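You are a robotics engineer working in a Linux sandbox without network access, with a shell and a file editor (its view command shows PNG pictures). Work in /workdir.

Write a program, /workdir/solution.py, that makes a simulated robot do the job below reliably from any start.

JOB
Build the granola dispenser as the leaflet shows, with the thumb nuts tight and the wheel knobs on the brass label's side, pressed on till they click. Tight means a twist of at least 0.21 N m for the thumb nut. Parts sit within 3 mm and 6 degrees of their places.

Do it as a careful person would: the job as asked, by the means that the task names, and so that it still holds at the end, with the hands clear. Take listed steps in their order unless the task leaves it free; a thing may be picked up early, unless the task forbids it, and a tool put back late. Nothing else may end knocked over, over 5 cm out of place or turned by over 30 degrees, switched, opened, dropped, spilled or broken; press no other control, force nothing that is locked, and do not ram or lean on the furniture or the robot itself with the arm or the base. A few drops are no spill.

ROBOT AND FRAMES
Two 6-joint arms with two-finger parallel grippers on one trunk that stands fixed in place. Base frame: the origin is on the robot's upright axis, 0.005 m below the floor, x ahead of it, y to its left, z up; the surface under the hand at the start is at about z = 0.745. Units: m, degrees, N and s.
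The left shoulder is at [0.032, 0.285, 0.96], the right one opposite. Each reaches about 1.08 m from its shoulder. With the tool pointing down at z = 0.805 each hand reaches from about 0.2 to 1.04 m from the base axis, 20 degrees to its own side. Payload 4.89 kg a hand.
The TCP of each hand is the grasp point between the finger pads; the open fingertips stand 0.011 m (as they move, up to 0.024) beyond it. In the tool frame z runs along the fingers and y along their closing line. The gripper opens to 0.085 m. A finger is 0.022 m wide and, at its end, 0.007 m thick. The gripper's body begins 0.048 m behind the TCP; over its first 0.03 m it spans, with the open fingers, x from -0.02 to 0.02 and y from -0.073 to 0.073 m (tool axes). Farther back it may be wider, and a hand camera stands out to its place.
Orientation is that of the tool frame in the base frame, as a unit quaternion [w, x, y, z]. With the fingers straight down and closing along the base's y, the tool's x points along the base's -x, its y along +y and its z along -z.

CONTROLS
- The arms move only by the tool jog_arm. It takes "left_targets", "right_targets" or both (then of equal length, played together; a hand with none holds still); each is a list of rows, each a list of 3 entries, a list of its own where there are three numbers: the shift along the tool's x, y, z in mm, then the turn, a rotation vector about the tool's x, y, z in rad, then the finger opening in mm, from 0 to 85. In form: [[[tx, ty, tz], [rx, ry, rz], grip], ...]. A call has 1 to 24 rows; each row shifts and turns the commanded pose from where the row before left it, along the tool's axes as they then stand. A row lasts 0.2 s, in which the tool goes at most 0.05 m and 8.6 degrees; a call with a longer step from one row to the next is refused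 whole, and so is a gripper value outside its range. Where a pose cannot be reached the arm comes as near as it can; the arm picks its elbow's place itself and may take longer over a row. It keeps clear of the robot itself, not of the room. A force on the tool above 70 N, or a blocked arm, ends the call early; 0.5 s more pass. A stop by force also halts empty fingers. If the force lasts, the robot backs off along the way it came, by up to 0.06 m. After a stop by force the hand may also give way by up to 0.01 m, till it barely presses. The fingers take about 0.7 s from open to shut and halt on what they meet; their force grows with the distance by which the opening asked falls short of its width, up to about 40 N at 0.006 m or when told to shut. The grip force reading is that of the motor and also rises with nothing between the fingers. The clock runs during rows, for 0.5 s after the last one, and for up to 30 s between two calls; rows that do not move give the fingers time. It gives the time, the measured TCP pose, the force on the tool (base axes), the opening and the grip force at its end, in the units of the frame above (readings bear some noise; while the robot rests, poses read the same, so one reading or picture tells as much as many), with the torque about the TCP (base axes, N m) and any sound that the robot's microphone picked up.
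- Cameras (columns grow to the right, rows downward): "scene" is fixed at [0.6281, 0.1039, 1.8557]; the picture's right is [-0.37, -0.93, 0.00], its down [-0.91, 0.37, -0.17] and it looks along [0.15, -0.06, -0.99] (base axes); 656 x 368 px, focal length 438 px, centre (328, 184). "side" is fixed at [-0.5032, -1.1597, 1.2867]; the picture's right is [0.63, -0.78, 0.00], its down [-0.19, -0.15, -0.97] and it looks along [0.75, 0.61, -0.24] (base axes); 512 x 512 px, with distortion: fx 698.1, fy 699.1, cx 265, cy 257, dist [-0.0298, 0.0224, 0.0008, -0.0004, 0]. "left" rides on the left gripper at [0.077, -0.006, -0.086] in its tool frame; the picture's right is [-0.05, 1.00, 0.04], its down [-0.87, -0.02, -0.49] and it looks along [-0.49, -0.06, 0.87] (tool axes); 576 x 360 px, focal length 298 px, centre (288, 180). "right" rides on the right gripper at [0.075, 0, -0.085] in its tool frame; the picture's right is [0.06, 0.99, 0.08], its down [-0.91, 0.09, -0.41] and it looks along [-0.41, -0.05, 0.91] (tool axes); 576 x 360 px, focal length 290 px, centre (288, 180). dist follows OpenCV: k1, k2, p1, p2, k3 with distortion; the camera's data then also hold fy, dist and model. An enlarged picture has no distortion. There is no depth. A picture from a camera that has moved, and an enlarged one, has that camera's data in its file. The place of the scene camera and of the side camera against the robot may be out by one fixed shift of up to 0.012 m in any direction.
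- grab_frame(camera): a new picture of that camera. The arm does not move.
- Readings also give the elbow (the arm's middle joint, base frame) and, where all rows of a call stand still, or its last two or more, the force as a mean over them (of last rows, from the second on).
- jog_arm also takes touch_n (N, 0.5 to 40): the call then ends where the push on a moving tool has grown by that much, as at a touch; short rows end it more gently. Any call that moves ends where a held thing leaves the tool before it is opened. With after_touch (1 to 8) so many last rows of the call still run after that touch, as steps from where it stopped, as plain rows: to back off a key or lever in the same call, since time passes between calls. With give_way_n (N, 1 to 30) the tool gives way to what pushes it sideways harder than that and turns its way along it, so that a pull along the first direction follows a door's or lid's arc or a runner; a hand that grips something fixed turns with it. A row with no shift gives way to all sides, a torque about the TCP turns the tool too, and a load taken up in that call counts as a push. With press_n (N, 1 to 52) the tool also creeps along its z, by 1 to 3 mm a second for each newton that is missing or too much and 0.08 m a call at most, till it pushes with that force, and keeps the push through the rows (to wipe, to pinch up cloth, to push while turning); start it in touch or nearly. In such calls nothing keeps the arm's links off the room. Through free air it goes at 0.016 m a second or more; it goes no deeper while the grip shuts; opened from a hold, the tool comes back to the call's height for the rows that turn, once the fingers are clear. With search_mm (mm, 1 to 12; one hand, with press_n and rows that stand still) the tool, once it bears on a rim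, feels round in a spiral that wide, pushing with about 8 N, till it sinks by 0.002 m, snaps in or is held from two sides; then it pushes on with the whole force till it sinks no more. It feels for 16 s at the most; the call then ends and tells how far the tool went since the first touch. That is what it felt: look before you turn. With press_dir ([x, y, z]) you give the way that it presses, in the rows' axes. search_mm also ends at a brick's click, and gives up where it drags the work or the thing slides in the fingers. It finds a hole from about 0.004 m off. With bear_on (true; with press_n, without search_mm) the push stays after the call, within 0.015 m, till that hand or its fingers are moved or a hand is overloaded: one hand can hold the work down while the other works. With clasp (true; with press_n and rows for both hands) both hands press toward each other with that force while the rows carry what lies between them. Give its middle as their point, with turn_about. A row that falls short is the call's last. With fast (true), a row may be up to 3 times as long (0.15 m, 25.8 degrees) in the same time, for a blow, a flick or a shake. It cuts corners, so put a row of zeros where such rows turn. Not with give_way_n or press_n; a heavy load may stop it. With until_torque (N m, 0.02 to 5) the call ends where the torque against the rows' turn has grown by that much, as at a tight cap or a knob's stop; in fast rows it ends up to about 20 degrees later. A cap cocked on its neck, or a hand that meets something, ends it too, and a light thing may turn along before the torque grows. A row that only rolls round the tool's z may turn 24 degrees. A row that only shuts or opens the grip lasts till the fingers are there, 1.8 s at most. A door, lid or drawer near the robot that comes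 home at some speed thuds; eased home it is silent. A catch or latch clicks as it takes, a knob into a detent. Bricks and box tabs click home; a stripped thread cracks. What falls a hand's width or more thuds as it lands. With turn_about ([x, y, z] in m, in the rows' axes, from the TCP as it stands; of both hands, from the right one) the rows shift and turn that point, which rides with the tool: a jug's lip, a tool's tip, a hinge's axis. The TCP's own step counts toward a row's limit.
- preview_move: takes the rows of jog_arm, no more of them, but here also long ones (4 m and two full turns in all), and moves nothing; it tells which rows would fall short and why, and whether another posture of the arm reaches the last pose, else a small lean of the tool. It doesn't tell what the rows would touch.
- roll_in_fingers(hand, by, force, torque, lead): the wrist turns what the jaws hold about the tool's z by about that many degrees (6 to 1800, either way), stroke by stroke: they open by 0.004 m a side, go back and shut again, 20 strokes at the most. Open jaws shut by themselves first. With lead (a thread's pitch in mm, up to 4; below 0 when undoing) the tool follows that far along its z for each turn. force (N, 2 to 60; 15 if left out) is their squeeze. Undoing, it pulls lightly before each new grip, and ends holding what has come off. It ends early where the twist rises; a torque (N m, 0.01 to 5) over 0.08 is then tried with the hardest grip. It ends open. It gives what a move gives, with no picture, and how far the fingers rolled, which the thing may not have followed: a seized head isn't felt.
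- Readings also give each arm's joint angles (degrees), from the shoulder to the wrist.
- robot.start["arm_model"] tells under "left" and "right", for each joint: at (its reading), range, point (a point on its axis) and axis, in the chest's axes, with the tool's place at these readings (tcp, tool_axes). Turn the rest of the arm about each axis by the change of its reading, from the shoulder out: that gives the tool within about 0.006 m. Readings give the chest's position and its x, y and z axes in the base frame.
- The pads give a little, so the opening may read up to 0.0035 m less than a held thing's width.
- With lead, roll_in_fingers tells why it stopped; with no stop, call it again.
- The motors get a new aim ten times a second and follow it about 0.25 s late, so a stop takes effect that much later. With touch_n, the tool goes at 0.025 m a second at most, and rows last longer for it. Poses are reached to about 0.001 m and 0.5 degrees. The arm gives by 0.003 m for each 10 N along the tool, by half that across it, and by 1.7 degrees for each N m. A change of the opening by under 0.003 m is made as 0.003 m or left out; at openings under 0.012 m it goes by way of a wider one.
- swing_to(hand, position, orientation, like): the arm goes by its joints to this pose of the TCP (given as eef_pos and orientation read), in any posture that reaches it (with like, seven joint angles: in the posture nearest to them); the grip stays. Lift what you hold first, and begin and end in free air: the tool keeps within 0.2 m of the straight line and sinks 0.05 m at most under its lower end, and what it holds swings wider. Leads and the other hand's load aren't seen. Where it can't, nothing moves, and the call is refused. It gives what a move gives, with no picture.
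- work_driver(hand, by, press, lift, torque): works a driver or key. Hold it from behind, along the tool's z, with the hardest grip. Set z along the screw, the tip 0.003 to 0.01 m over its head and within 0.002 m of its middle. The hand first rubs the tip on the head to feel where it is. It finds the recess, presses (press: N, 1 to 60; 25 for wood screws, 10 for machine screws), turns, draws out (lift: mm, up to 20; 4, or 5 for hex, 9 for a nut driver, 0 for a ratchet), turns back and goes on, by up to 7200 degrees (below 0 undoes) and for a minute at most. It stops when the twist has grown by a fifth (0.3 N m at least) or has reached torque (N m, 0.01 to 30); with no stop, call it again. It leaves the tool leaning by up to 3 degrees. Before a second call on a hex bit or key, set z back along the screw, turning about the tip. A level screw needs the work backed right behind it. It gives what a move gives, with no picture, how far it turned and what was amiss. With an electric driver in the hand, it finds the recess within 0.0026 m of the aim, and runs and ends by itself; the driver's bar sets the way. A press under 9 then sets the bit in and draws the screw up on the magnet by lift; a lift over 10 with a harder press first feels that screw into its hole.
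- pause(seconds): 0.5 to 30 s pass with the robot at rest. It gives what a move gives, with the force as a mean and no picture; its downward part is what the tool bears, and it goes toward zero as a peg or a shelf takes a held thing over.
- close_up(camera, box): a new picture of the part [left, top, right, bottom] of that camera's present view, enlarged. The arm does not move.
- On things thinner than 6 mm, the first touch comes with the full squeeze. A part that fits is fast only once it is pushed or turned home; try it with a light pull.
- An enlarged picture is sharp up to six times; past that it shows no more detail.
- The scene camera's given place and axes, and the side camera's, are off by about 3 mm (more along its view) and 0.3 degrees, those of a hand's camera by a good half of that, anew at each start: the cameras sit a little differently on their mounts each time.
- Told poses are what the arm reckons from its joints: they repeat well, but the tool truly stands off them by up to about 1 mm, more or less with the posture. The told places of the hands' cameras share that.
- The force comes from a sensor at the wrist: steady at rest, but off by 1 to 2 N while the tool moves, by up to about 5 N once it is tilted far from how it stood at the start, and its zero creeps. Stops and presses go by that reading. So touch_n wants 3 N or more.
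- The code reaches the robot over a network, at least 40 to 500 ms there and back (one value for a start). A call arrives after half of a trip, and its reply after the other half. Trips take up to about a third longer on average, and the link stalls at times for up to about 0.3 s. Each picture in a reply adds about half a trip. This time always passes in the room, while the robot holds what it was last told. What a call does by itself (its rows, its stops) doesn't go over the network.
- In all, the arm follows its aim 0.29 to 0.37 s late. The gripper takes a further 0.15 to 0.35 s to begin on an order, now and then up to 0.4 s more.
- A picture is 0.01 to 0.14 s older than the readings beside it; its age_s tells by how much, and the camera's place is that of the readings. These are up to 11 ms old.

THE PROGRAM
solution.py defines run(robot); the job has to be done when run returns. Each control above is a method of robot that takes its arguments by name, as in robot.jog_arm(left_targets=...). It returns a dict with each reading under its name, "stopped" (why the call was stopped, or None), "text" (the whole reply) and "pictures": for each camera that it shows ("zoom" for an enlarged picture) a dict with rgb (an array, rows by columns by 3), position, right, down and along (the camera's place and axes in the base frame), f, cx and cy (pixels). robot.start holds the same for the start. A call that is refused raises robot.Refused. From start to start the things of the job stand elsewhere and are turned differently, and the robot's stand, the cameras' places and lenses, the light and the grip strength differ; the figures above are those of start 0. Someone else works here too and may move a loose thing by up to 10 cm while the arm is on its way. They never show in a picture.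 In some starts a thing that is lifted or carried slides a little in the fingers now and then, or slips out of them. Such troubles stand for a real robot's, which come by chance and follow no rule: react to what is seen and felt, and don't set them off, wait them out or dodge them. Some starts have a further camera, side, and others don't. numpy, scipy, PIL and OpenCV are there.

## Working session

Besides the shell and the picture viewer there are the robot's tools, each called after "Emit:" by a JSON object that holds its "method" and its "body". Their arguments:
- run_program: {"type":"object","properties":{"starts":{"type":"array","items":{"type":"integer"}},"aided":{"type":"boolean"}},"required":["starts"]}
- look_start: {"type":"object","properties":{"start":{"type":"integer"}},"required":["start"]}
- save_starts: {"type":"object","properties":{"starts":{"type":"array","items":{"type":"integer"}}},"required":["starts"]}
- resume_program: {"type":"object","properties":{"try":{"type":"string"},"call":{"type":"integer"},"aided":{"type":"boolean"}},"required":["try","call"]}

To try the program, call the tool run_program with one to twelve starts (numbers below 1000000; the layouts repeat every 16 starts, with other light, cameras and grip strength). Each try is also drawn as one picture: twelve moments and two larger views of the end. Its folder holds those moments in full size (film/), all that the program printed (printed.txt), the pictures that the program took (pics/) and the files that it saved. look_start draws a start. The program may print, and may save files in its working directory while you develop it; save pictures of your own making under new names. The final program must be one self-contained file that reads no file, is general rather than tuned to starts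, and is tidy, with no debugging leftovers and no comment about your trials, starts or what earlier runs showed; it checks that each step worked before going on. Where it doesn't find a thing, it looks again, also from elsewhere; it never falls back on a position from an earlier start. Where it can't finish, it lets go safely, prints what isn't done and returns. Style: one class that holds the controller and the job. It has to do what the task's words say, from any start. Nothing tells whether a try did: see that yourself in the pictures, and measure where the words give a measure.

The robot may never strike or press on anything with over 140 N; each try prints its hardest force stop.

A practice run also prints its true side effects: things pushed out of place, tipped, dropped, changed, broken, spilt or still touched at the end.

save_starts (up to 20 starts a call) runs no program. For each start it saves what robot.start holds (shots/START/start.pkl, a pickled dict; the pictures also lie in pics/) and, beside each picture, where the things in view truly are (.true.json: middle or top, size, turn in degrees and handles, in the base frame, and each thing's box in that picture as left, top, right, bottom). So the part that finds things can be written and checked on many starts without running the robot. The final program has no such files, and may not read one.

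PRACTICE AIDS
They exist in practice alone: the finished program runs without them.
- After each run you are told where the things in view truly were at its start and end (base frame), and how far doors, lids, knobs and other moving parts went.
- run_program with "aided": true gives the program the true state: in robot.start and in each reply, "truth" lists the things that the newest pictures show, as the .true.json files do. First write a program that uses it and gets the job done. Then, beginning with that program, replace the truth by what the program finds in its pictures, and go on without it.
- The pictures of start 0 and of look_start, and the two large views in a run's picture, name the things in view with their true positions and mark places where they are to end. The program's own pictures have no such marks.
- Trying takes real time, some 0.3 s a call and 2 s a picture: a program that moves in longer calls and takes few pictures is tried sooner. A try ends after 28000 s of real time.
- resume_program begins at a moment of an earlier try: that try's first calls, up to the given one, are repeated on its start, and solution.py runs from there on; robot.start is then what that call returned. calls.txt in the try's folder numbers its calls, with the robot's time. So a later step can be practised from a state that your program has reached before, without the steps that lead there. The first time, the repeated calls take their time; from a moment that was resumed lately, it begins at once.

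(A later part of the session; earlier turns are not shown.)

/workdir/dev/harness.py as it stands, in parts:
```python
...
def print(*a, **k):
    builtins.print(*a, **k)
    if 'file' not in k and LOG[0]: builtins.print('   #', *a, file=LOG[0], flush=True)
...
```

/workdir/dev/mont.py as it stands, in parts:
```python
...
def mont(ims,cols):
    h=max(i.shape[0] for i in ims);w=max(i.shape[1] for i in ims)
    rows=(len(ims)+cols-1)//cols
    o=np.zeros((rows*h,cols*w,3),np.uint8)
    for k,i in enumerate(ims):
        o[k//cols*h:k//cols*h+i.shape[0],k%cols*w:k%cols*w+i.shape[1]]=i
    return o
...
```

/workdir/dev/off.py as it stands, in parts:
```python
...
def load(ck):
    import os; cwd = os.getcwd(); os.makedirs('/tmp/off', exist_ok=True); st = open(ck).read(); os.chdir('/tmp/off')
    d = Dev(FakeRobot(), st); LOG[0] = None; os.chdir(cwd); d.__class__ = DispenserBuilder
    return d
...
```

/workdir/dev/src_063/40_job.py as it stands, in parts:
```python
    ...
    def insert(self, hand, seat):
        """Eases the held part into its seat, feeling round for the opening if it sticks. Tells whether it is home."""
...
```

Emit:
{"method": "run_program", "body": {"starts": [158,159,160,161,162,163,164,165,166,167,168,169]}}

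```text
start 158: the program ran to its end; ended at 1400 s after 534 calls; force stops 0; side effects: none; picture: runs/064_start158/film.png
truly, at the start (base frame, m): granola dispenser base middle [0.908, 0.148, 0.785], turned 168.0 degrees; bridge plate middle [0.662, 0.089, 0.738], turned -85.0 degrees; crumb dish middle [0.806, 0.306, 0.741], turned -81.0 degrees; granola chute middle [0.901, 0.338, 0.77], turned 55.0 degrees; portion wheel middle [0.614, 0.418, 0.751], turned -87.0 degrees; granola hopper middle [0.857, 0.465, 0.791], turned -117.0 degrees; hopper lid middle [0.595, 0.525, 0.746], turned 45.0 degrees; crumb dish middle [0.757, -0.319, 0.741], turned 152.0 degrees; granola chute middle [0.891, -0.336, 0.77], turned 176.0 degrees; portion wheel middle [0.812, -0.146, 0.751], turned -33.0 degrees; granola hopper middle [1.058, -0.173, 0.791], turned 77.0 degrees; hopper lid middle [0.696, -0.139, 0.746], turned 174.0 degrees; thumb nut middle [0.723, -0.239, 0.74], turned -122.0 degrees; wheel knob middle [0.66, 0.287, 0.745], turned -14.0 degrees; thumb nut middle [0.807, 0.572, 0.74], turned -173.0 degrees; wheel knob middle [0.771, -0.061, 0.745], turned -179.0 degrees
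truly, at the end (base frame, m): granola dispenser base middle [0.762, 0.165, 0.785], turned 168.0 degrees; bridge plate middle [0.761, 0.164, 0.82], turned -12.0 degrees; crumb dish middle [0.811, 0.154, 0.756], turned 168.0 degrees; granola chute middle [0.713, 0.175, 0.841], turned -12.0 degrees; portion wheel middle [0.811, 0.161, 0.85], turned 168.0 degrees; granola hopper middle [0.81, 0.153, 0.924], turned 168.0 degrees; hopper lid middle [0.713, 0.175, 0.989], turned 168.0 degrees; crumb dish middle [0.713, 0.175, 0.756], turned 168.0 degrees; granola chute middle [0.81, 0.153, 0.841], turned 168.0 degrees; portion wheel middle [0.715, 0.182, 0.85], turned 168.0 degrees; granola hopper middle [0.713, 0.175, 0.924], turned 168.0 degrees; hopper lid middle [0.809, 0.152, 0.989], turned 168.0 degrees; thumb nut middle [0.641, 0.19, 0.832], turned -136.0 degrees; wheel knob middle [0.818, 0.194, 0.85], turned 168.0 degrees; thumb nut middle [0.883, 0.139, 0.832], turned 117.0 degrees; wheel knob middle [0.722, 0.215, 0.85], turned 167.0 degrees
Trying again: the fingers missed the nut.
The dispenser is built.

start 159: the program ran to its end; ended at 1392 s after 462 calls; force stops 0; side effects: none; picture: runs/064_start159/film.png
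truly, at the start (base frame, m): granola dispenser base middle [0.817, -0.075, 0.792], turned -94.0 degrees; bridge plate middle [0.642, -0.092, 0.744], turned -96.0 degrees; crumb dish middle [0.725, 0.233, 0.747], turned 106.0 degrees; granola chute middle [0.784, 0.358, 0.777], turned -100.0 degrees; portion wheel middle [0.873, 0.268, 0.758], turned -131.0 degrees; granola hopper middle [0.953, 0.161, 0.798], turned -16.0 degrees; hopper lid middle [0.834, 0.161, 0.752], turned -117.0 degrees; crumb dish middle [0.713, -0.621, 0.747], turned -164.0 degrees; granola chute middle [1.038, -0.267, 0.777], turned -10.0 degrees; portion wheel middle [0.865, -0.459, 0.758], turned -71.0 degrees; granola hopper middle [0.966, -0.18, 0.798], turned 124.0 degrees; hopper lid middle [0.75, -0.304, 0.752], turned 27.0 degrees; thumb nut middle [0.746, 0.145, 0.746], turned 62.0 degrees; wheel knob middle [0.9, 0.335, 0.751], turned -94.0 degrees; thumb nut middle [0.66, -0.426, 0.746], turned 164.0 degrees; wheel knob middle [0.659, -0.375, 0.751], turned 102.0 degrees
truly, at the end (base frame, m): granola dispenser base middle [0.805, -0.086, 0.792], turned -94.0 degrees; bridge plate middle [0.805, -0.087, 0.828], turned -94.0 degrees; crumb dish middle [0.809, -0.036, 0.763], turned -94.0 degrees; granola chute middle [0.809, -0.036, 0.849], turned -94.0 degrees; portion wheel middle [0.793, -0.137, 0.858], turned -94.0 degrees; granola hopper middle [0.809, -0.035, 0.934], turned -94.0 degrees; hopper lid middle [0.801, -0.138, 0.999], turned -94.0 degrees; crumb dish middle [0.802, -0.137, 0.763], turned -94.0 degrees; granola chute middle [0.801, -0.137, 0.849], turned 86.0 degrees; portion wheel middle [0.801, -0.035, 0.858], turned -94.0 degrees; granola hopper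 middle [0.801, -0.138, 0.934], turned -94.0 degrees; hopper lid middle [0.809, -0.035, 0.999], turned 86.0 degrees; thumb nut middle [0.815, 0.039, 0.84], turned -176.0 degrees; wheel knob middle [0.767, -0.033, 0.858], turned 85.0 degrees; thumb nut middle [0.796, -0.212, 0.84], turned -13.0 degrees; wheel knob middle [0.759, -0.135, 0.858], turned -95.0 degrees
The dispenser is built.

start 160: the program ran to its end; ended at 1352 s after 491 calls; force stops 0; side effects: none; picture: runs/064_start160/film.png
truly, at the start (base frame, m): granola dispenser base middle [0.87, -0.112, 0.795], turned 166.0 degrees; bridge plate middle [0.654, -0.132, 0.75], turned -108.0 degrees; crumb dish middle [0.775, 0.146, 0.753], turned -113.0 degrees; granola chute middle [1.089, 0.274, 0.781], turned 21.0 degrees; portion wheel middle [0.838, 0.241, 0.763], turned -118.0 degrees; granola hopper middle [1.011, 0.121, 0.8], turned 37.0 degrees; hopper lid middle [0.801, -0.488, 0.758], turned -43.0 degrees; crumb dish middle [0.752, -0.276, 0.753], turned -79.0 degrees; granola chute middle [0.572, -0.447, 0.781], turned -141.0 degrees; portion wheel middle [0.871, 0.126, 0.763], turned 168.0 degrees; granola hopper middle [0.671, -0.525, 0.8], turned 70.0 degrees; hopper lid middle [1.001, -0.276, 0.758], turned 178.0 degrees; thumb nut middle [0.912, 0.335, 0.752], turned -67.0 degrees; wheel knob middle [0.775, 0.23, 0.756], turned 77.0 degrees; thumb nut middle [0.571, -0.356, 0.752], turned -83.0 degrees; wheel knob middle [0.899, -0.498, 0.756], turned 172.0 degrees
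truly, at the end (base frame, m): granola dispenser base middle [0.767, -0.125, 0.795], turned 176.0 degrees; bridge plate middle [0.766, -0.127, 0.829], turned 176.0 degrees; crumb dish middle [0.815, -0.129, 0.768], turned 176.0 degrees; granola chute middle [0.719, -0.123, 0.848], turned -5.0 degrees; portion wheel middle [0.72, -0.115, 0.858], turned 175.0 degrees; granola hopper middle [0.718, -0.123, 0.928], turned -5.0 degrees; hopper lid middle [0.815, -0.13, 0.99], turned -4.0 degrees; crumb dish middle [0.719, -0.122, 0.768], turned -5.0 degrees; granola chute middle [0.814, -0.13, 0.848], turned -4.0 degrees; portion wheel middle [0.815, -0.122, 0.857], turned 175.0 degrees; granola hopper middle [0.814, -0.13, 0.928], turned 176.0 degrees; hopper lid middle [0.718, -0.123, 0.99], turned 175.0 degrees; thumb nut middle [0.649, -0.117, 0.84], turned 12.0 degrees; wheel knob middle [0.818, -0.09, 0.857], turned -5.0 degrees; thumb nut middle [0.885, -0.135, 0.84], turned 57.0 degrees; wheel knob middle [0.723, -0.083, 0.857], turned -5.0 degrees
The dispenser is built.

start 161: the program ran to its end; ended at 1386 s after 515 calls; force stops 0; side effects: none; picture: runs/064_start161/film.png
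truly, at the start (base frame, m): granola dispenser base middle [0.883, -0.054, 0.793], turned -105.0 degrees; bridge plate middle [0.74, -0.011, 0.746], turned 73.0 degrees; crumb dish middle [0.903, 0.182, 0.749], turned 18.0 degrees; granola chute middle [0.961, 0.373, 0.778], turned 135.0 degrees; portion wheel middle [0.775, 0.384, 0.76], turned -125.0 degrees; granola hopper middle [0.97, 0.277, 0.799], turned 101.0 degrees; hopper lid middle [0.747, 0.476, 0.754], turned -83.0 degrees; crumb dish middle [0.651, -0.442, 0.749], turned -64.0 degrees; granola chute middle [0.904, -0.311, 0.778], turned 43.0 degrees; portion wheel middle [0.741, -0.352, 0.76], turned -100.0 degrees; granola hopper middle [1.063, -0.117, 0.799], turned 60.0 degrees; hopper lid middle [0.797, -0.458, 0.754], turned 103.0 degrees; thumb nut middle [0.935, 0.444, 0.748], turned -5.0 degrees; wheel knob middle [0.743, 0.166, 0.753], turned -108.0 degrees; thumb nut middle [0.801, -0.289, 0.748], turned 1.0 degrees; wheel knob middle [0.698, -0.301, 0.753], turned -33.0 degrees
truly, at the end (base frame, m): granola dispenser base middle [0.796, -0.083, 0.793], turned -105.0 degrees; bridge plate middle [0.795, -0.084, 0.828], turned 75.0 degrees; crumb dish middle [0.784, -0.131, 0.765], turned -105.0 degrees; granola chute middle [0.782, -0.132, 0.849], turned 74.0 degrees; portion wheel middle [0.801, -0.035, 0.858], turned -105.0 degrees; granola hopper middle [0.808, -0.036, 0.932], turned 75.0 degrees; hopper lid middle [0.78, -0.132, 0.996], turned -106.0 degrees; crumb dish middle [0.81, -0.035, 0.765], turned 75.0 degrees; granola chute middle [0.809, -0.036, 0.849], turned 75.0 degrees; portion wheel middle [0.774, -0.13, 0.858], turned -106.0 degrees; granola hopper middle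 [0.781, -0.132, 0.932], turned 74.0 degrees; hopper lid middle [0.808, -0.036, 0.996], turned 75.0 degrees; thumb nut middle [0.829, 0.036, 0.84], turned -66.0 degrees; wheel knob middle [0.742, -0.12, 0.858], turned 74.0 degrees; thumb nut middle [0.764, -0.202, 0.84], turned -58.0 degrees; wheel knob middle [0.769, -0.026, 0.858], turned 76.0 degrees
Trying again: the fingers missed the dish.
The dispenser is built.

start 162: the program ran to its end; ended at 1231 s after 500 calls; force stops 0; side effects: none; picture: runs/064_start162/film.png
truly, at the start (base frame, m): granola dispenser base middle [0.904, 0.167, 0.795], turned 76.0 degrees; bridge plate middle [0.667, 0.039, 0.748], turned -62.0 degrees; crumb dish middle [0.615, 0.279, 0.751], turned 0.0 degrees; granola chute middle [0.849, 0.525, 0.78], turned 74.0 degrees; portion wheel middle [0.725, 0.597, 0.762], turned -152.0 degrees; granola hopper middle [0.586, 0.504, 0.8], turned 112.0 degrees; hopper lid middle [0.993, -0.148, 0.756], turned 4.0 degrees; crumb dish middle [0.807, -0.031, 0.751], turned 106.0 degrees; granola chute middle [0.716, -0.328, 0.78], turned -118.0 degrees; portion wheel middle [0.75, -0.173, 0.762], turned -95.0 degrees; granola hopper middle [0.891, -0.337, 0.8], turned 109.0 degrees; hopper lid middle [0.708, 0.465, 0.756], turned -1.0 degrees; thumb nut middle [0.914, -0.048, 0.751], turned 29.0 degrees; wheel knob middle [0.663, 0.403, 0.755], turned 154.0 degrees; thumb nut middle [0.678, -0.251, 0.751], turned 20.0 degrees; wheel knob middle [0.743, 0.14, 0.755], turned 38.0 degrees
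truly, at the end (base frame, m): granola dispenser base middle [0.786, 0.225, 0.795], turned 142.0 degrees; bridge plate middle [0.785, 0.225, 0.829], turned 143.0 degrees; crumb dish middle [0.746, 0.254, 0.767], turned 142.0 degrees; granola chute middle [0.746, 0.254, 0.85], turned 143.0 degrees; portion wheel middle [0.751, 0.26, 0.859], turned 143.0 degrees; granola hopper middle [0.746, 0.254, 0.932], turned -37.0 degrees; hopper lid middle [0.824, 0.194, 0.995], turned 143.0 degrees; crumb dish middle [0.825, 0.193, 0.767], turned 142.0 degrees; granola chute middle [0.824, 0.195, 0.85], turned -37.0 degrees; portion wheel middle [0.828, 0.2, 0.859], turned 143.0 degrees; granola hopper middle [0.824, 0.194, 0.932], turned 143.0 degrees; hopper lid middle [0.746, 0.253, 0.995], turned -37.0 degrees; thumb nut middle [0.882, 0.15, 0.841], turned -64.0 degrees; wheel knob middle [0.771, 0.286, 0.859], turned 143.0 degrees; thumb nut middle [0.689, 0.299, 0.841], turned -30.0 degrees; wheel knob middle [0.849, 0.227, 0.859], turned -37.0 degrees
The dispenser is built.

start 163: the program ran to its end; ended at 1231 s after 452 calls; force stops 0; side effects: none; picture: runs/064_start163/film.png
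truly, at the start (base frame, m): granola dispenser base middle [0.941, -0.336, 0.786], turned 0.0 degrees; bridge plate middle [0.721, -0.189, 0.738], turned -100.0 degrees; crumb dish middle [0.742, 0.03, 0.741], turned -24.0 degrees; granola chute middle [0.964, -0.19, 0.771], turned -5.0 degrees; portion wheel middle [0.917, 0.089, 0.752], turned -128.0 degrees; granola hopper middle [0.919, -0.087, 0.792], turned -159.0 degrees; hopper lid middle [0.907, 0.225, 0.747], turned -25.0 degrees; crumb dish middle [0.635, -0.518, 0.741], turned -147.0 degrees; granola chute middle [0.586, -0.637, 0.771], turned 87.0 degrees; portion wheel middle [0.72, -0.617, 0.752], turned -72.0 degrees; granola hopper middle [0.935, -0.629, 0.792], turned -68.0 degrees; hopper lid middle [0.785, -0.508, 0.747], turned 18.0 degrees; thumb nut middle [0.818, 0.024, 0.741], turned -55.0 degrees; wheel knob middle [0.727, -0.675, 0.745], turned -124.0 degrees; thumb nut middle [0.934, -0.762, 0.741], turned 49.0 degrees; wheel knob middle [0.825, -0.058, 0.745], turned -71.0 degrees
truly, at the end (base frame, m): granola dispenser base middle [0.795, -0.336, 0.786], turned 0.0 degrees; bridge plate middle [0.794, -0.335, 0.822], turned -180.0 degrees; crumb dish middle [0.845, -0.335, 0.757], turned 0.0 degrees; granola chute middle [0.845, -0.335, 0.842], turned 0.0 degrees; portion wheel middle [0.744, -0.343, 0.852], turned 0.0 degrees; granola hopper middle [0.845, -0.335, 0.927], turned -180.0 degrees; hopper lid middle [0.744, -0.336, 0.992], turned 180.0 degrees; crumb dish middle [0.744, -0.335, 0.757], turned -180.0 degrees; granola chute middle [0.744, -0.336, 0.842], turned 180.0 degrees; portion wheel middle [0.844, -0.343, 0.852], turned 0.0 degrees; granola hopper middle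 [0.744, -0.335, 0.927], turned 0.0 degrees; hopper lid middle [0.844, -0.335, 0.992], turned 0.0 degrees; thumb nut middle [0.92, -0.335, 0.834], turned 110.0 degrees; wheel knob middle [0.744, -0.378, 0.852], turned 180.0 degrees; thumb nut middle [0.67, -0.335, 0.834], turned -99.0 degrees; wheel knob middle [0.845, -0.377, 0.852], turned -180.0 degrees
The dispenser is built.

start 164: the program ran to its end; ended at 1348 s after 505 calls; force stops 0; side effects: none; picture: runs/064_start164/film.png
truly, at the start (base frame, m): granola dispenser base middle [0.849, -0.152, 0.787], turned -91.0 degrees; bridge plate middle [0.701, -0.1, 0.741], turned -98.0 degrees; crumb dish middle [0.75, 0.097, 0.744], turned -6.0 degrees; granola chute middle [0.999, 0.194, 0.773], turned -7.0 degrees; portion wheel middle [0.77, 0.21, 0.754], turned -98.0 degrees; granola hopper middle [1.033, -0.188, 0.793], turned -5.0 degrees; hopper lid middle [0.868, 0.098, 0.749], turned -29.0 degrees; crumb dish middle [0.689, -0.353, 0.744], turned -54.0 degrees; granola chute middle [0.926, -0.536, 0.773], turned -177.0 degrees; portion wheel middle [0.803, -0.468, 0.754], turned -73.0 degrees; granola hopper middle [0.945, -0.36, 0.793], turned 145.0 degrees; hopper lid middle [0.785, -0.369, 0.749], turned -105.0 degrees; thumb nut middle [0.686, 0.168, 0.743], turned -135.0 degrees; wheel knob middle [0.616, -0.395, 0.747], turned -108.0 degrees; thumb nut middle [0.89, 0.265, 0.743], turned 155.0 degrees; wheel knob middle [0.754, -0.521, 0.747], turned -159.0 degrees
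truly, at the end (base frame, m): granola dispenser base middle [0.849, -0.151, 0.787], turned -91.0 degrees; bridge plate middle [0.85, -0.151, 0.822], turned -91.0 degrees; crumb dish middle [0.851, -0.102, 0.759], turned 89.0 degrees; granola chute middle [0.849, -0.2, 0.842], turned -91.0 degrees; portion wheel middle [0.844, -0.102, 0.851], turned -91.0 degrees; granola hopper middle [0.851, -0.103, 0.924], turned 89.0 degrees; hopper lid middle [0.85, -0.201, 0.987], turned 89.0 degrees; crumb dish middle [0.849, -0.201, 0.759], turned 89.0 degrees; granola chute middle [0.851, -0.103, 0.842], turned -91.0 degrees; portion wheel middle [0.842, -0.2, 0.851], turned -91.0 degrees; granola hopper middle [0.85, -0.201, 0.924], turned -91.0 degrees; hopper lid middle [0.851, -0.103, 0.987], turned -91.0 degrees; thumb nut middle [0.852, -0.03, 0.834], turned 42.0 degrees; wheel knob middle [0.811, -0.101, 0.851], turned -91.0 degrees; thumb nut middle [0.847, -0.273, 0.834], turned -50.0 degrees; wheel knob middle [0.809, -0.199, 0.851], turned -91.0 degrees
Trying again: the fingers missed the nut.
The dispenser is built.

start 165: the program ran to its end; ended at 1303 s after 468 calls; force stops 0; side effects: none; picture: runs/064_start165/film.png
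truly, at the start (base frame, m): granola dispenser base middle [0.84, 0.025, 0.786], turned -64.0 degrees; bridge plate middle [0.667, 0.006, 0.738], turned -84.0 degrees; crumb dish middle [0.776, 0.292, 0.741], turned -3.0 degrees; granola chute middle [0.684, 0.207, 0.77], turned 75.0 degrees; portion wheel middle [0.7, 0.529, 0.752], turned 131.0 degrees; granola hopper middle [0.909, 0.28, 0.791], turned 122.0 degrees; hopper lid middle [0.652, 0.372, 0.746], turned 131.0 degrees; crumb dish middle [0.98, -0.229, 0.741], turned 97.0 degrees; granola chute middle [1.036, -0.351, 0.77], turned 160.0 degrees; portion wheel middle [0.813, -0.305, 0.752], turned -85.0 degrees; granola hopper middle [0.982, 0.064, 0.791], turned 49.0 degrees; hopper lid middle [0.802, -0.22, 0.746], turned -75.0 degrees; thumb nut middle [0.586, 0.292, 0.74], turned 110.0 degrees; wheel knob middle [0.659, -0.298, 0.745], turned -88.0 degrees; thumb nut middle [0.583, 0.226, 0.74], turned -51.0 degrees; wheel knob middle [0.739, -0.424, 0.745], turned 169.0 degrees
truly, at the end (base frame, m): granola dispenser base middle [0.784, 0.011, 0.786], turned -64.0 degrees; bridge plate middle [0.783, 0.012, 0.821], turned -64.0 degrees; crumb dish middle [0.806, -0.033, 0.757], turned -64.0 degrees; granola chute middle [0.806, -0.032, 0.841], turned 116.0 degrees; portion wheel middle [0.754, 0.052, 0.851], turned -64.0 degrees; granola hopper middle [0.805, -0.033, 0.925], turned 116.0 degrees; hopper lid middle [0.805, -0.033, 0.989], turned 116.0 degrees; crumb dish middle [0.762, 0.057, 0.757], turned -64.0 degrees; granola chute middle [0.761, 0.056, 0.841], turned -64.0 degrees; portion wheel middle [0.799, -0.036, 0.851], turned -64.0 degrees; granola hopper middle [0.761, 0.057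, 0.925], turned -64.0 degrees; hopper lid middle [0.761, 0.057, 0.989], turned -64.0 degrees; thumb nut middle [0.839, -0.1, 0.833], turned 67.0 degrees; wheel knob middle [0.768, -0.051, 0.851], turned 116.0 degrees; thumb nut middle [0.73, 0.123, 0.833], turned -89.0 degrees; wheel knob middle [0.723, 0.037, 0.851], turned -64.0 degrees
The dispenser is built.

start 166: the program ran to its end; ended at 1423 s after 587 calls; force stops 0; side effects: none; picture: runs/064_start166/film.png
truly, at the start (base frame, m): granola dispenser base middle [0.924, 0.031, 0.801], turned 176.0 degrees; bridge plate middle [0.68, 0.022, 0.755], turned -103.0 degrees; crumb dish middle [0.767, 0.47, 0.758], turned 63.0 degrees; granola chute middle [0.634, 0.418, 0.786], turned -124.0 degrees; portion wheel middle [0.74, 0.339, 0.768], turned -109.0 degrees; granola hopper middle [0.892, 0.251, 0.807], turned 10.0 degrees; hopper lid middle [0.757, 0.245, 0.763], turned -150.0 degrees; crumb dish middle [0.695, -0.312, 0.758], turned 31.0 degrees; granola chute middle [0.844, -0.438, 0.786], turned 81.0 degrees; portion wheel middle [0.787, -0.266, 0.768], turned -93.0 degrees; granola hopper middle [1.055, -0.187, 0.807], turned -64.0 degrees; hopper lid middle [0.914, -0.183, 0.763], turned -165.0 degrees; thumb nut middle [0.675, 0.505, 0.757], turned -177.0 degrees; wheel knob middle [0.66, -0.207, 0.761], turned 106.0 degrees; thumb nut middle [0.923, 0.408, 0.757], turned -61.0 degrees; wheel knob middle [0.642, -0.524, 0.761], turned 46.0 degrees
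truly, at the end (base frame, m): granola dispenser base middle [0.749, 0.105, 0.801], turned 176.0 degrees; bridge plate middle [0.748, 0.105, 0.835], turned 176.0 degrees; crumb dish middle [0.797, 0.1, 0.773], turned -4.0 degrees; granola chute middle [0.797, 0.101, 0.855], turned 175.0 degrees; portion wheel middle [0.7, 0.115, 0.865], turned 176.0 degrees; granola hopper middle [0.797, 0.1, 0.937], turned -5.0 degrees; hopper lid middle [0.7, 0.107, 1.0], turned 176.0 degrees; crumb dish middle [0.7, 0.108, 0.773], turned -4.0 degrees; granola chute middle [0.7, 0.108, 0.855], turned 176.0 degrees; portion wheel middle [0.798, 0.108, 0.865], turned 175.0 degrees; granola hopper middle [0.7, 0.108, 0.937], turned -4.0 degrees; hopper lid middle [0.796, 0.1, 1.0], turned 175.0 degrees; thumb nut middle [0.869, 0.095, 0.847], turned 5.0 degrees; wheel knob middle [0.801, 0.141, 0.865], turned 175.0 degrees; thumb nut middle [0.628, 0.113, 0.847], turned 122.0 degrees; wheel knob middle [0.703, 0.148, 0.865], turned 176.0 degrees
Trying again: the nut slipped out of the fingers.
The dispenser is built.

start 167: the program ran to its end; ended at 1303 s after 472 calls; force stops 0; side effects: none; picture: runs/064_start167/film.png
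truly, at the start (base frame, m): granola dispenser base middle [0.817, 0.15, 0.799], turned -79.0 degrees; bridge plate middle [0.654, 0.105, 0.752], turned -69.0 degrees; crumb dish middle [0.616, 0.385, 0.755], turned -31.0 degrees; granola chute middle [0.782, 0.493, 0.784], turned -138.0 degrees; portion wheel middle [0.722, 0.387, 0.766], turned -79.0 degrees; granola hopper middle [0.905, 0.315, 0.804], turned -46.0 degrees; hopper lid middle [0.733, 0.611, 0.76], turned -89.0 degrees; crumb dish middle [0.916, -0.095, 0.755], turned 155.0 degrees; granola chute middle [0.998, -0.163, 0.784], turned 51.0 degrees; portion wheel middle [0.88, -0.242, 0.766], turned -110.0 degrees; granola hopper middle [1.055, 0.011, 0.804], turned -159.0 degrees; hopper lid middle [1.013, 0.197, 0.76], turned -24.0 degrees; thumb nut middle [0.803, 0.383, 0.755], turned 105.0 degrees; wheel knob middle [0.817, -0.259, 0.759], turned 179.0 degrees; thumb nut middle [0.587, 0.46, 0.755], turned -120.0 degrees; wheel knob middle [0.797, -0.084, 0.759], turned 73.0 degrees
truly, at the end (base frame, m): granola dispenser base middle [0.817, 0.15, 0.799], turned -79.0 degrees; bridge plate middle [0.818, 0.15, 0.833], turned -79.0 degrees; crumb dish middle [0.827, 0.103, 0.77], turned -79.0 degrees; granola chute middle [0.827, 0.103, 0.853], turned -79.0 degrees; portion wheel middle [0.801, 0.197, 0.862], turned -79.0 degrees; granola hopper middle [0.827, 0.103, 0.934], turned -79.0 degrees; hopper lid middle [0.827, 0.102, 0.997], turned -79.0 degrees; crumb dish middle [0.809, 0.199, 0.77], turned 101.0 degrees; granola chute middle [0.809, 0.198, 0.853], turned 101.0 degrees; portion wheel middle [0.82, 0.102, 0.862], turned -79.0 degrees; granola hopper middle [0.809, 0.198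, 0.934], turned 101.0 degrees; hopper lid middle [0.809, 0.197, 0.997], turned -79.0 degrees; thumb nut middle [0.795, 0.269, 0.845], turned 89.0 degrees; wheel knob middle [0.769, 0.19, 0.862], turned 101.0 degrees; thumb nut middle [0.841, 0.032, 0.845], turned -153.0 degrees; wheel knob middle [0.788, 0.096, 0.862], turned -79.0 degrees
The dispenser is built.

start 168: the program ran to its end; ended at 1200 s after 474 calls; force stops 0; side effects: none; picture: runs/064_start168/film.png
truly, at the start (base frame, m): granola dispenser base middle [0.834, 0.053, 0.796], turned -72.0 degrees; bridge plate middle [0.651, -0.156, 0.75], turned 71.0 degrees; crumb dish middle [0.69, 0.339, 0.753], turned 80.0 degrees; granola chute middle [0.955, 0.206, 0.781], turned -135.0 degrees; portion wheel middle [0.825, 0.339, 0.763], turned -106.0 degrees; granola hopper middle [0.786, 0.23, 0.801], turned -159.0 degrees; hopper lid middle [0.772, -0.3, 0.758], turned 4.0 degrees; crumb dish middle [0.634, -0.379, 0.753], turned 48.0 degrees; granola chute middle [0.865, -0.278, 0.781], turned -83.0 degrees; portion wheel middle [0.639, 0.097, 0.763], turned -77.0 degrees; granola hopper middle [0.967, -0.109, 0.801], turned 1.0 degrees; hopper lid middle [0.771, -0.175, 0.758], turned -118.0 degrees; thumb nut middle [0.914, 0.343, 0.752], turned -37.0 degrees; wheel knob middle [0.924, -0.42, 0.757], turned -121.0 degrees; thumb nut middle [0.679, 0.255, 0.752], turned 18.0 degrees; wheel knob middle [0.975, -0.29, 0.757], turned -143.0 degrees
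truly, at the end (base frame, m): granola dispenser base middle [0.778, 0.04, 0.796], turned -72.0 degrees; bridge plate middle [0.777, 0.04, 0.829], turned 108.0 degrees; crumb dish middle [0.793, -0.005, 0.768], turned -72.0 degrees; granola chute middle [0.792, -0.005, 0.848], turned -71.0 degrees; portion wheel middle [0.785, -0.007, 0.857], turned -71.0 degrees; granola hopper middle [0.762, 0.085, 0.928], turned 108.0 degrees; hopper lid middle [0.762, 0.085, 0.989], turned 108.0 degrees; crumb dish middle [0.764, 0.085, 0.768], turned -72.0 degrees; granola chute middle [0.762, 0.085, 0.848], turned -72.0 degrees; portion wheel middle [0.755, 0.083, 0.857], turned -72.0 degrees; granola hopper middle [0.792, -0.006, 0.928], turned 109.0 degrees; hopper lid middle [0.792, -0.005, 0.989], turned -71.0 degrees; thumb nut middle [0.815, -0.072, 0.84], turned -65.0 degrees; wheel knob middle [0.754, -0.018, 0.857], turned -71.0 degrees; thumb nut middle [0.741, 0.152, 0.84], turned -27.0 degrees; wheel knob middle [0.724, 0.073, 0.857], turned -72.0 degrees
The dispenser is built.

start 169: the program ran to its end; ended at 1771 s after 581 calls; force stops 0; side effects: none; picture: runs/064_start169/film.png
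truly, at the start (base frame, m): granola dispenser base middle [0.956, 0.328, 0.783], turned -168.0 degrees; bridge plate middle [0.68, 0.185, 0.735], turned -78.0 degrees; crumb dish middle [0.827, 0.765, 0.738], turned -143.0 degrees; granola chute middle [0.923, 0.641, 0.768], turned -57.0 degrees; portion wheel middle [1.007, 0.074, 0.749], turned -83.0 degrees; granola hopper middle [0.939, 0.53, 0.788], turned -57.0 degrees; hopper lid middle [0.881, 0.01, 0.743], turned -135.0 degrees; crumb dish middle [0.964, -0.183, 0.738], turned -174.0 degrees; granola chute middle [0.75, -0.165, 0.768], turned 64.0 degrees; portion wheel middle [0.662, 0.51, 0.749], turned 107.0 degrees; granola hopper middle [0.838, 0.137, 0.788], turned 89.0 degrees; hopper lid middle [0.813, 0.584, 0.743], turned 154.0 degrees; thumb nut middle [0.775, 0.435, 0.738], turned 6.0 degrees; wheel knob middle [0.84, 0.462, 0.742], turned -28.0 degrees; thumb nut middle [0.83, -0.232, 0.738], turned 145.0 degrees; wheel knob middle [0.794, -0.064, 0.742], turned -147.0 degrees
truly, at the end (base frame, m): granola dispenser base middle [0.812, 0.341, 0.783], turned -168.0 degrees; bridge plate middle [0.812, 0.341, 0.818], turned 12.0 degrees; crumb dish middle [0.862, 0.351, 0.754], turned -168.0 degrees; granola chute middle [0.763, 0.331, 0.839], turned 12.0 degrees; portion wheel middle [0.761, 0.339, 0.848], turned -168.0 degrees; granola hopper middle [0.763, 0.331, 0.923], turned 13.0 degrees; hopper lid middle [0.861, 0.351, 0.987], turned -168.0 degrees; crumb dish middle [0.763, 0.329, 0.754], turned -168.0 degrees; granola chute middle [0.86, 0.352, 0.839], turned 12.0 degrees; portion wheel middle [0.859, 0.359, 0.848], turned -168.0 degrees; granola hopper middle [0.861, 0.351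, 0.923], turned -168.0 degrees; hopper lid middle [0.763, 0.33, 0.987], turned 13.0 degrees; thumb nut middle [0.934, 0.367, 0.83], turned 97.0 degrees; wheel knob middle [0.754, 0.372, 0.848], turned 12.0 degrees; thumb nut middle [0.691, 0.314, 0.83], turned -136.0 degrees; wheel knob middle [0.852, 0.392, 0.848], turned 12.0 degrees
Trying again: the fingers missed the nut.
Trying again: the hopper doesn't go in.
The dispenser is built.
```

```bash
cd /workdir; ls runs/064_start158 runs/064_start158/film; cat runs/064_start158/printed.txt | cut -c1-200; grep -c . runs/064_start158/calls.txt; grep "roll_in" runs/064_start158/calls.txt | cut -c1-260; grep -i "click" runs/064_start158/calls.txt | cut -c1-200 | head -4; cmp solution.py dev/final_064.py && echo same
```

```text
runs/064_start158:
calls.txt
film
film.png
pics
printed.txt
solution.py

runs/064_start158/film:
00_0s.png
01_40s.png
02_92s.png
03_125s.png
04_184s.png
05_232s.png
06_328s.png
07_542s.png
08_823s.png
09_1019s.png
10_1328s.png
11_1400s.png
Trying again: the fingers missed the nut.
The dispenser is built.
534
181 419.2 s roll_in_fingers
182 482.5 s roll_in_fingers
183 542.3 s roll_in_fingers
247 701.6 s roll_in_fingers
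248 765.0 s roll_in_fingers
249 823.0 s roll_in_fingers
same
```

```bash
cd /workdir && cat > /tmp/m.py <<'E'
import numpy as np
# order: base bridge dish chute wheel hopper lid dish chute wheel hopper lid nut knob nut knob  (mm, degrees)
D={158:"762 165 785 168 761 164 820 -12 811 154 756 168 713 175 841 -12 811 161 850 168 810 153 924 168 713 175 989 168 713 175 756 168 810 153 841 168 715 182 850 168 713 175 924 168 809 152 989 168 641 190 832 -136 818 194 850 168 883 139 832 117 722 215 850 167",
159:"805 -86 792 -94 805 -87 828 -94 809 -36 763 -94 809 -36 849 -94 793 -137 858 -94 809 -35 934 -94 801 -138 999 -94 802 -137 763 -94 801 -137 849 86 801 -35 858 -94 801 -138 934 -94 809 -35 999 86 815 39 840 -176 767 -33 858 85 796 -212 840 -13 759 -135 858 -95",
160:"767 -125 795 176 766 -127 829 176 815 -129 768 176 719 -123 848 -5 720 -115 858 175 718 -123 928 -5 815 -130 990 -4 719 -122 768 -5 814 -130 848 -4 815 -122 857 175 814 -130 928 176 718 -123 990 175 649 -117 840 12 818 -90 857 -5 885 -135 840 57 723 -83 857 -5",
161:"796 -83 793 -105 795 -84 828 75 784 -131 765 -105 782 -132 849 74 801 -35 858 -105 808 -36 932 75 780 -132 996 -106 810 -35 765 75 809 -36 849 75 774 -130 858 -106 781 -132 932 74 808 -36 996 75 829 36 840 -66 742 -120 858 74 764 -202 840 -58 769 -26 858 76",
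162:"786 225 795 142 785 225 829 143 746 254 767 142 746 254 850 143 751 260 859 143 746 254 932 -37 824 194 995 143 825 193 767 142 824 195 850 -37 828 200 859 143 824 194 932 143 746 253 995 -37 882 150 841 -64 771 286 859 143 689 299 841 -30 849 227 859 -37",
163:"795 -336 786 0 794 -335 822 -180 845 -335 757 0 845 -335 842 0 744 -343 852 0 845 -335 927 -180 744 -336 992 180 744 -335 757 -180 744 -336 842 180 844 -343 852 0 744 -335 927 0 844 -335 992 0 920 -335 834 110 744 -378 852 180 670 -335 834 -99 845 -377 852 -180",
164:"849 -151 787 -91 850 -151 822 -91 851 -102 759 89 849 -200 842 -91 844 -102 851 -91 851 -103 924 89 850 -201 987 89 849 -201 759 89 851 -103 842 -91 842 -200 851 -91 850 -201 924 -91 851 -103 987 -91 852 -30 834 42 811 -101 851 -91 847 -273 834 -50 809 -199 851 -91",
165:"784 11 786 -64 783 12 821 -64 806 -33 757 -64 806 -32 841 116 754 52 851 -64 805 -33 925 116 805 -33 989 116 762 57 757 -64 761 56 841 -64 799 -36 851 -64 761 57 925 -64 761 57 989 -64 839 -100 833 67 768 -51 851 116 730 123 833 -89 723 37 851 -64",
166:"749 105 801 176 748 105 835 176 797 100 773 -4 797 101 855 175 700 115 865 176 797 100 937 -5 700 107 1000 176 700 108 773 -4 700 108 855 176 798 108 865 175 700 108 937 -4 796 100 1000 175 869 95 847 5 801 141 865 175 628 113 847 122 703 148 865 176",
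167:"817 150 799 -79 818 150 833 -79 827 103 770 -79 827 103 853 -79 801 197 862 -79 827 103 934 -79 827 102 997 -79 809 199 770 101 809 198 853 101 820 102 862 -79 809 198 934 101 809 197 997 -79 795 269 845 89 769 190 862 101 841 32 845 -153 788 96 862 -79",
168:"778 40 796 -72 777 40 829 108 793 -5 768 -72 792 -5 848 -71 785 -7 857 -71 762 85 928 108 762 85 989 108 764 85 768 -72 762 85 848 -72 755 83 857 -72 792 -6 928 109 792 -5 989 -71 815 -72 840 -65 754 -18 857 -71 741 152 840 -27 724 73 857 -72",
169:"812 341 783 -168 812 341 818 12 862 351 754 -168 763 331 839 12 761 339 848 -168 763 331 923 13 861 351 987 -168 763 329 754 -168 860 352 839 12 859 359 848 -168 861 351 923 -168 763 330 987 13 934 367 830 97 754 372 848 12 691 314 830 -136 852 392 848 12"}
K="bridge dish chute wheel hopper lid dish chute wheel hopper lid nut knob nut knob".split()
rows={}
for s,t in D.items():
    a=np.array(t.split(),float).reshape(16,4); b=a[0]; th=np.radians(b[3]); R=np.array([[np.cos(th),np.sin(th),0],[-np.sin(th),np.cos(th),0],[0,0,1]])
    sc=np.linalg.norm(a[12,:2]-a[14,:2])/252; L=(a[1:,:3]-b[:3])@R.T/sc; rows[s]=(L,(a[1:,3]-b[3]+90)%180-90,sc)
nom={k:np.median([[abs(L[i,0]),L[i,1],L[i,2]] for L,_,_ in rows.values() for i in range(15) if K[i]==k],0) for k in K}
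print({k:v.round(1).tolist() for k,v in nom.items()})
for s,(L,A,sc) in rows.items():
    e=[np.linalg.norm([abs(L[i,0])-{'bridge':0,'nut':126}.get(k,51),L[i,1]-(nom[k][1] if k in('wheel','knob') else 0),L[i,2]-nom[k][2]])*sc for i,k in enumerate(K)]
    print(s,'worst %.1f mm (%s)'%(max(e),K[int(np.argmax(e))]),'turn',max(abs(A[i]) for i,k in enumerate(K) if k!='nut'),'knob y',L[[12,14],1].round(0))
E
python3 /tmp/m.py; python3 - <<'E'
import cv2,glob,sys
sys.path.insert(0,'/workdir/dev'); from mont import mont
ims=[]
for r in sorted(glob.glob('/workdir/runs/064*')):
    im=cv2.imread(r+'/film.png')[400:600,960:1280].copy(); cv2.putText(im,r[-3:],(270,25),0,0.6,(0,255,255),2); ims.append(im)
cv2.imwrite('/workdir/v/end064.png',mont(ims,4))
E
```

```text
{'bridge': [0.9, 0.4, 35.6], 'dish': [51.1, 0.8, -29.2], 'chute': [50.5, 0.5, 56.6], 'wheel': [50.7, -7.1, 66.1], 'hopper': [50.9, 0.7, 141.7], 'lid': [50.9, 0.6, 207.3], 'nut': [126.0, 0.8, 47.9], 'knob': [50.7, -41.5, 66.1]}
158 worst 3.3 mm (lid) turn 1.0 knob y [-41. -41.]
159 worst 1.6 mm (wheel) turn 1.0 knob y [-42. -43.]
160 worst 2.3 mm (bridge) turn 1.0 knob y [-41. -41.]
161 worst 3.2 mm (lid) turn 1.0 knob y [-43. -42.]
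162 worst 2.7 mm (lid) turn 1.0 knob y [-40. -42.]
163 worst 1.9 mm (lid) turn 0.0 knob y [-42. -41.]
164 worst 2.1 mm (hopper) turn 0.0 knob y [-40. -41.]
165 worst 2.5 mm (knob) turn 0.0 knob y [-42. -44.]
166 worst 2.4 mm (lid) turn 1.0 knob y [-41. -41.]
167 worst 2.0 mm (dish) turn 0.0 knob y [-41. -40.]
168 worst 2.5 mm (knob) turn 1.0 knob y [-44. -44.]
169 worst 1.7 mm (wheel) turn 1.0 knob y [-43. -42.]
```

View /workdir/v/end064.png

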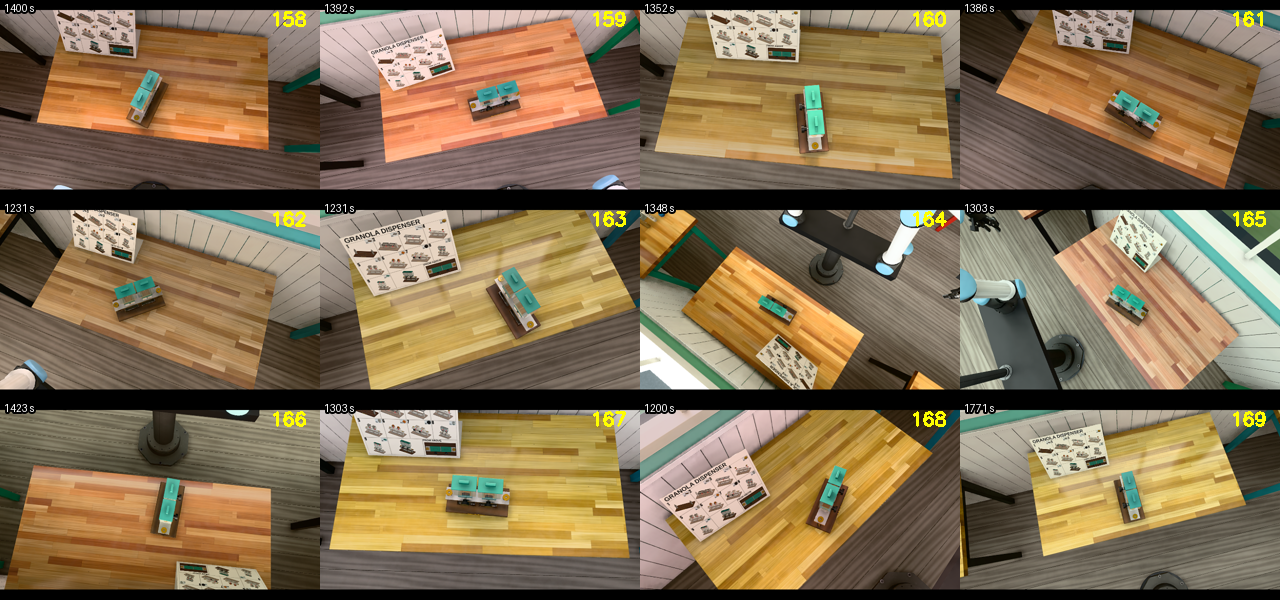

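```bash
cd /workdir && cat >> /tmp/m.py <<'E'
print('--- frame from both nuts (on the studs) and the base middle less its mean offset')
E_={k:[] for k in K}; REL={k:[] for k in ('chute','hopper','lid')}
for s,t in D.items():
    a=np.array(t.split(),float).reshape(16,4); b=a[0]; v=a[12,:2]-a[14,:2]; sc=np.linalg.norm(v)/252; u=v/np.linalg.norm(v)
    if u@[np.cos(np.radians(b[3])),np.sin(np.radians(b[3]))]<0: u=-u
    R=np.array([u,[-u[1],u[0]]]); c=(a[12,:2]+a[14,:2]+b[:2]+0.65*R[1])/3
    L=(a[1:,:2]-c)@R.T; e=np.array([[L[i,0]-np.sign(L[i,0])*sc*{'bridge':0,'nut':126}.get(k,51),L[i,1]-sc*{'wheel':-7.8,'knob':-42.2}.get(k,0)] for i,k in enumerate(K)])
    n=np.linalg.norm(e,axis=1); rel=[]
    for i,k in enumerate(K):
        E_[k].append(e[i])
        if k in REL:
            p={'chute':'bridge','hopper':'chute','lid':'hopper'}[k]; j=min((j for j in range(15) if K[j]==p),key=lambda j:np.linalg.norm(L[j]-L[i])); REL[k].append(e[i]-e[j]); rel.append(np.linalg.norm(e[i]-e[j]))
    print(s,'worst %.1f (%s)'%(n.max(),K[n.argmax()]),e[n.argmax()].round(1),'bridge',e[0].round(1),'worst on its bearer %.1f'%max(rel))
for k,v in E_.items(): print(k,'mean',np.mean(v,0).round(2),'sd',np.std(v,0).round(2))
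for k,v in REL.items(): print('rel',k,'sd',np.std(v,0).round(2))
E
python3 /tmp/m.py | sed -n '/---/,$p'; python3 - <<'E'
import json,glob
f=sorted(glob.glob('/workdir/shots/0/pics/*scene*.true.json')+glob.glob('/workdir/shots/0/*scene*.true.json'))[0]
j=json.load(open(f)); j=j if isinstance(j,list) else j.get('things',j)
for t in j[:3]: print(json.dumps(t)[:700])
E
```

```text
--- frame from both nuts (on the studs) and the base middle less its mean offset
158 worst 2.9 (lid) [1.5 2.5] bridge [0.8 0.6] worst on its bearer 1.4
159 worst 1.2 (knob) [ 1.1 -0.6] bridge [ 0.7 -0.5] worst on its bearer 1.0
160 worst 1.5 (bridge) [0.9 1.2] bridge [0.9 1.2] worst on its bearer 1.0
161 worst 3.5 (lid) [ 1.6 -3.1] bridge [ 1.3 -1.2] worst on its bearer 1.0
162 worst 1.7 (lid) [-0.6  1.6] bridge [ 0.7 -0.1] worst on its bearer 1.2
163 worst 1.6 (wheel) [-1.6 -0.1] bridge [-1.   0.1] worst on its bearer 1.2
164 worst 1.5 (lid) [0.5 1.5] bridge [-0.3  0.4] worst on its bearer 1.4
165 worst 2.5 (knob) [ 0.2 -2.5] bridge [-1.2 -1.1] worst on its bearer 1.5
166 worst 1.5 (lid) [1.4 0.6] bridge [ 0.7 -0.8] worst on its bearer 1.0
167 worst 1.4 (lid) [1.4 0.2] bridge [0.4 0. ] worst on its bearer 1.0
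168 worst 1.7 (knob) [-0.5 -1.6] bridge [-0.3 -1.2] worst on its bearer 1.0
169 worst 1.8 (wheel) [ 0.2 -1.8] bridge [ 0.3 -0.6] worst on its bearer 1.4
bridge mean [ 0.25 -0.26] sd [0.76 0.75]
dish mean [-0.17  0.18] sd [0.44 0.39]
chute mean [ 0.14 -0.25] sd [0.71 0.76]
wheel mean [ 0.06 -0.26] sd [0.86 0.85]
hopper mean [ 0.2  -0.17] sd [0.71 0.92]
lid mean [ 0.23 -0.09] sd [0.91 1.14]
nut mean [0.01 0.01] sd [0.09 0.1 ]
knob mean [-0.02 -0.29] sd [0.8  0.96]
rel chute sd [0.61 0.57]
rel hopper sd [0.53 0.61]
rel lid sd [0.54 0.5 ]
{"name": "granola dispenser base", "centre": [0.87, -0.111, 0.795], "size": [0.276, 0.133, 0.101], "yaw": 166.0, "tilt": 0, "foot_top_z": [0.745, 0.846], "box": [338, 83, 404, 196]}
{"name": "bridge plate", "centre": [0.654, -0.132, 0.75], "size": [0.267, 0.055, 0.009], "yaw": -108.0, "tilt": 0, "foot_top_z": [0.745, 0.754], "box": [357, 200, 464, 228]}
{"name": "crumb dish", "centre": [0.775, 0.147, 0.753], "size": [0.079, 0.055, 0.015], "yaw": -113.0, "tilt": 0, "foot_top_z": [0.745, 0.76], "box": [275, 200, 307, 222]}
```

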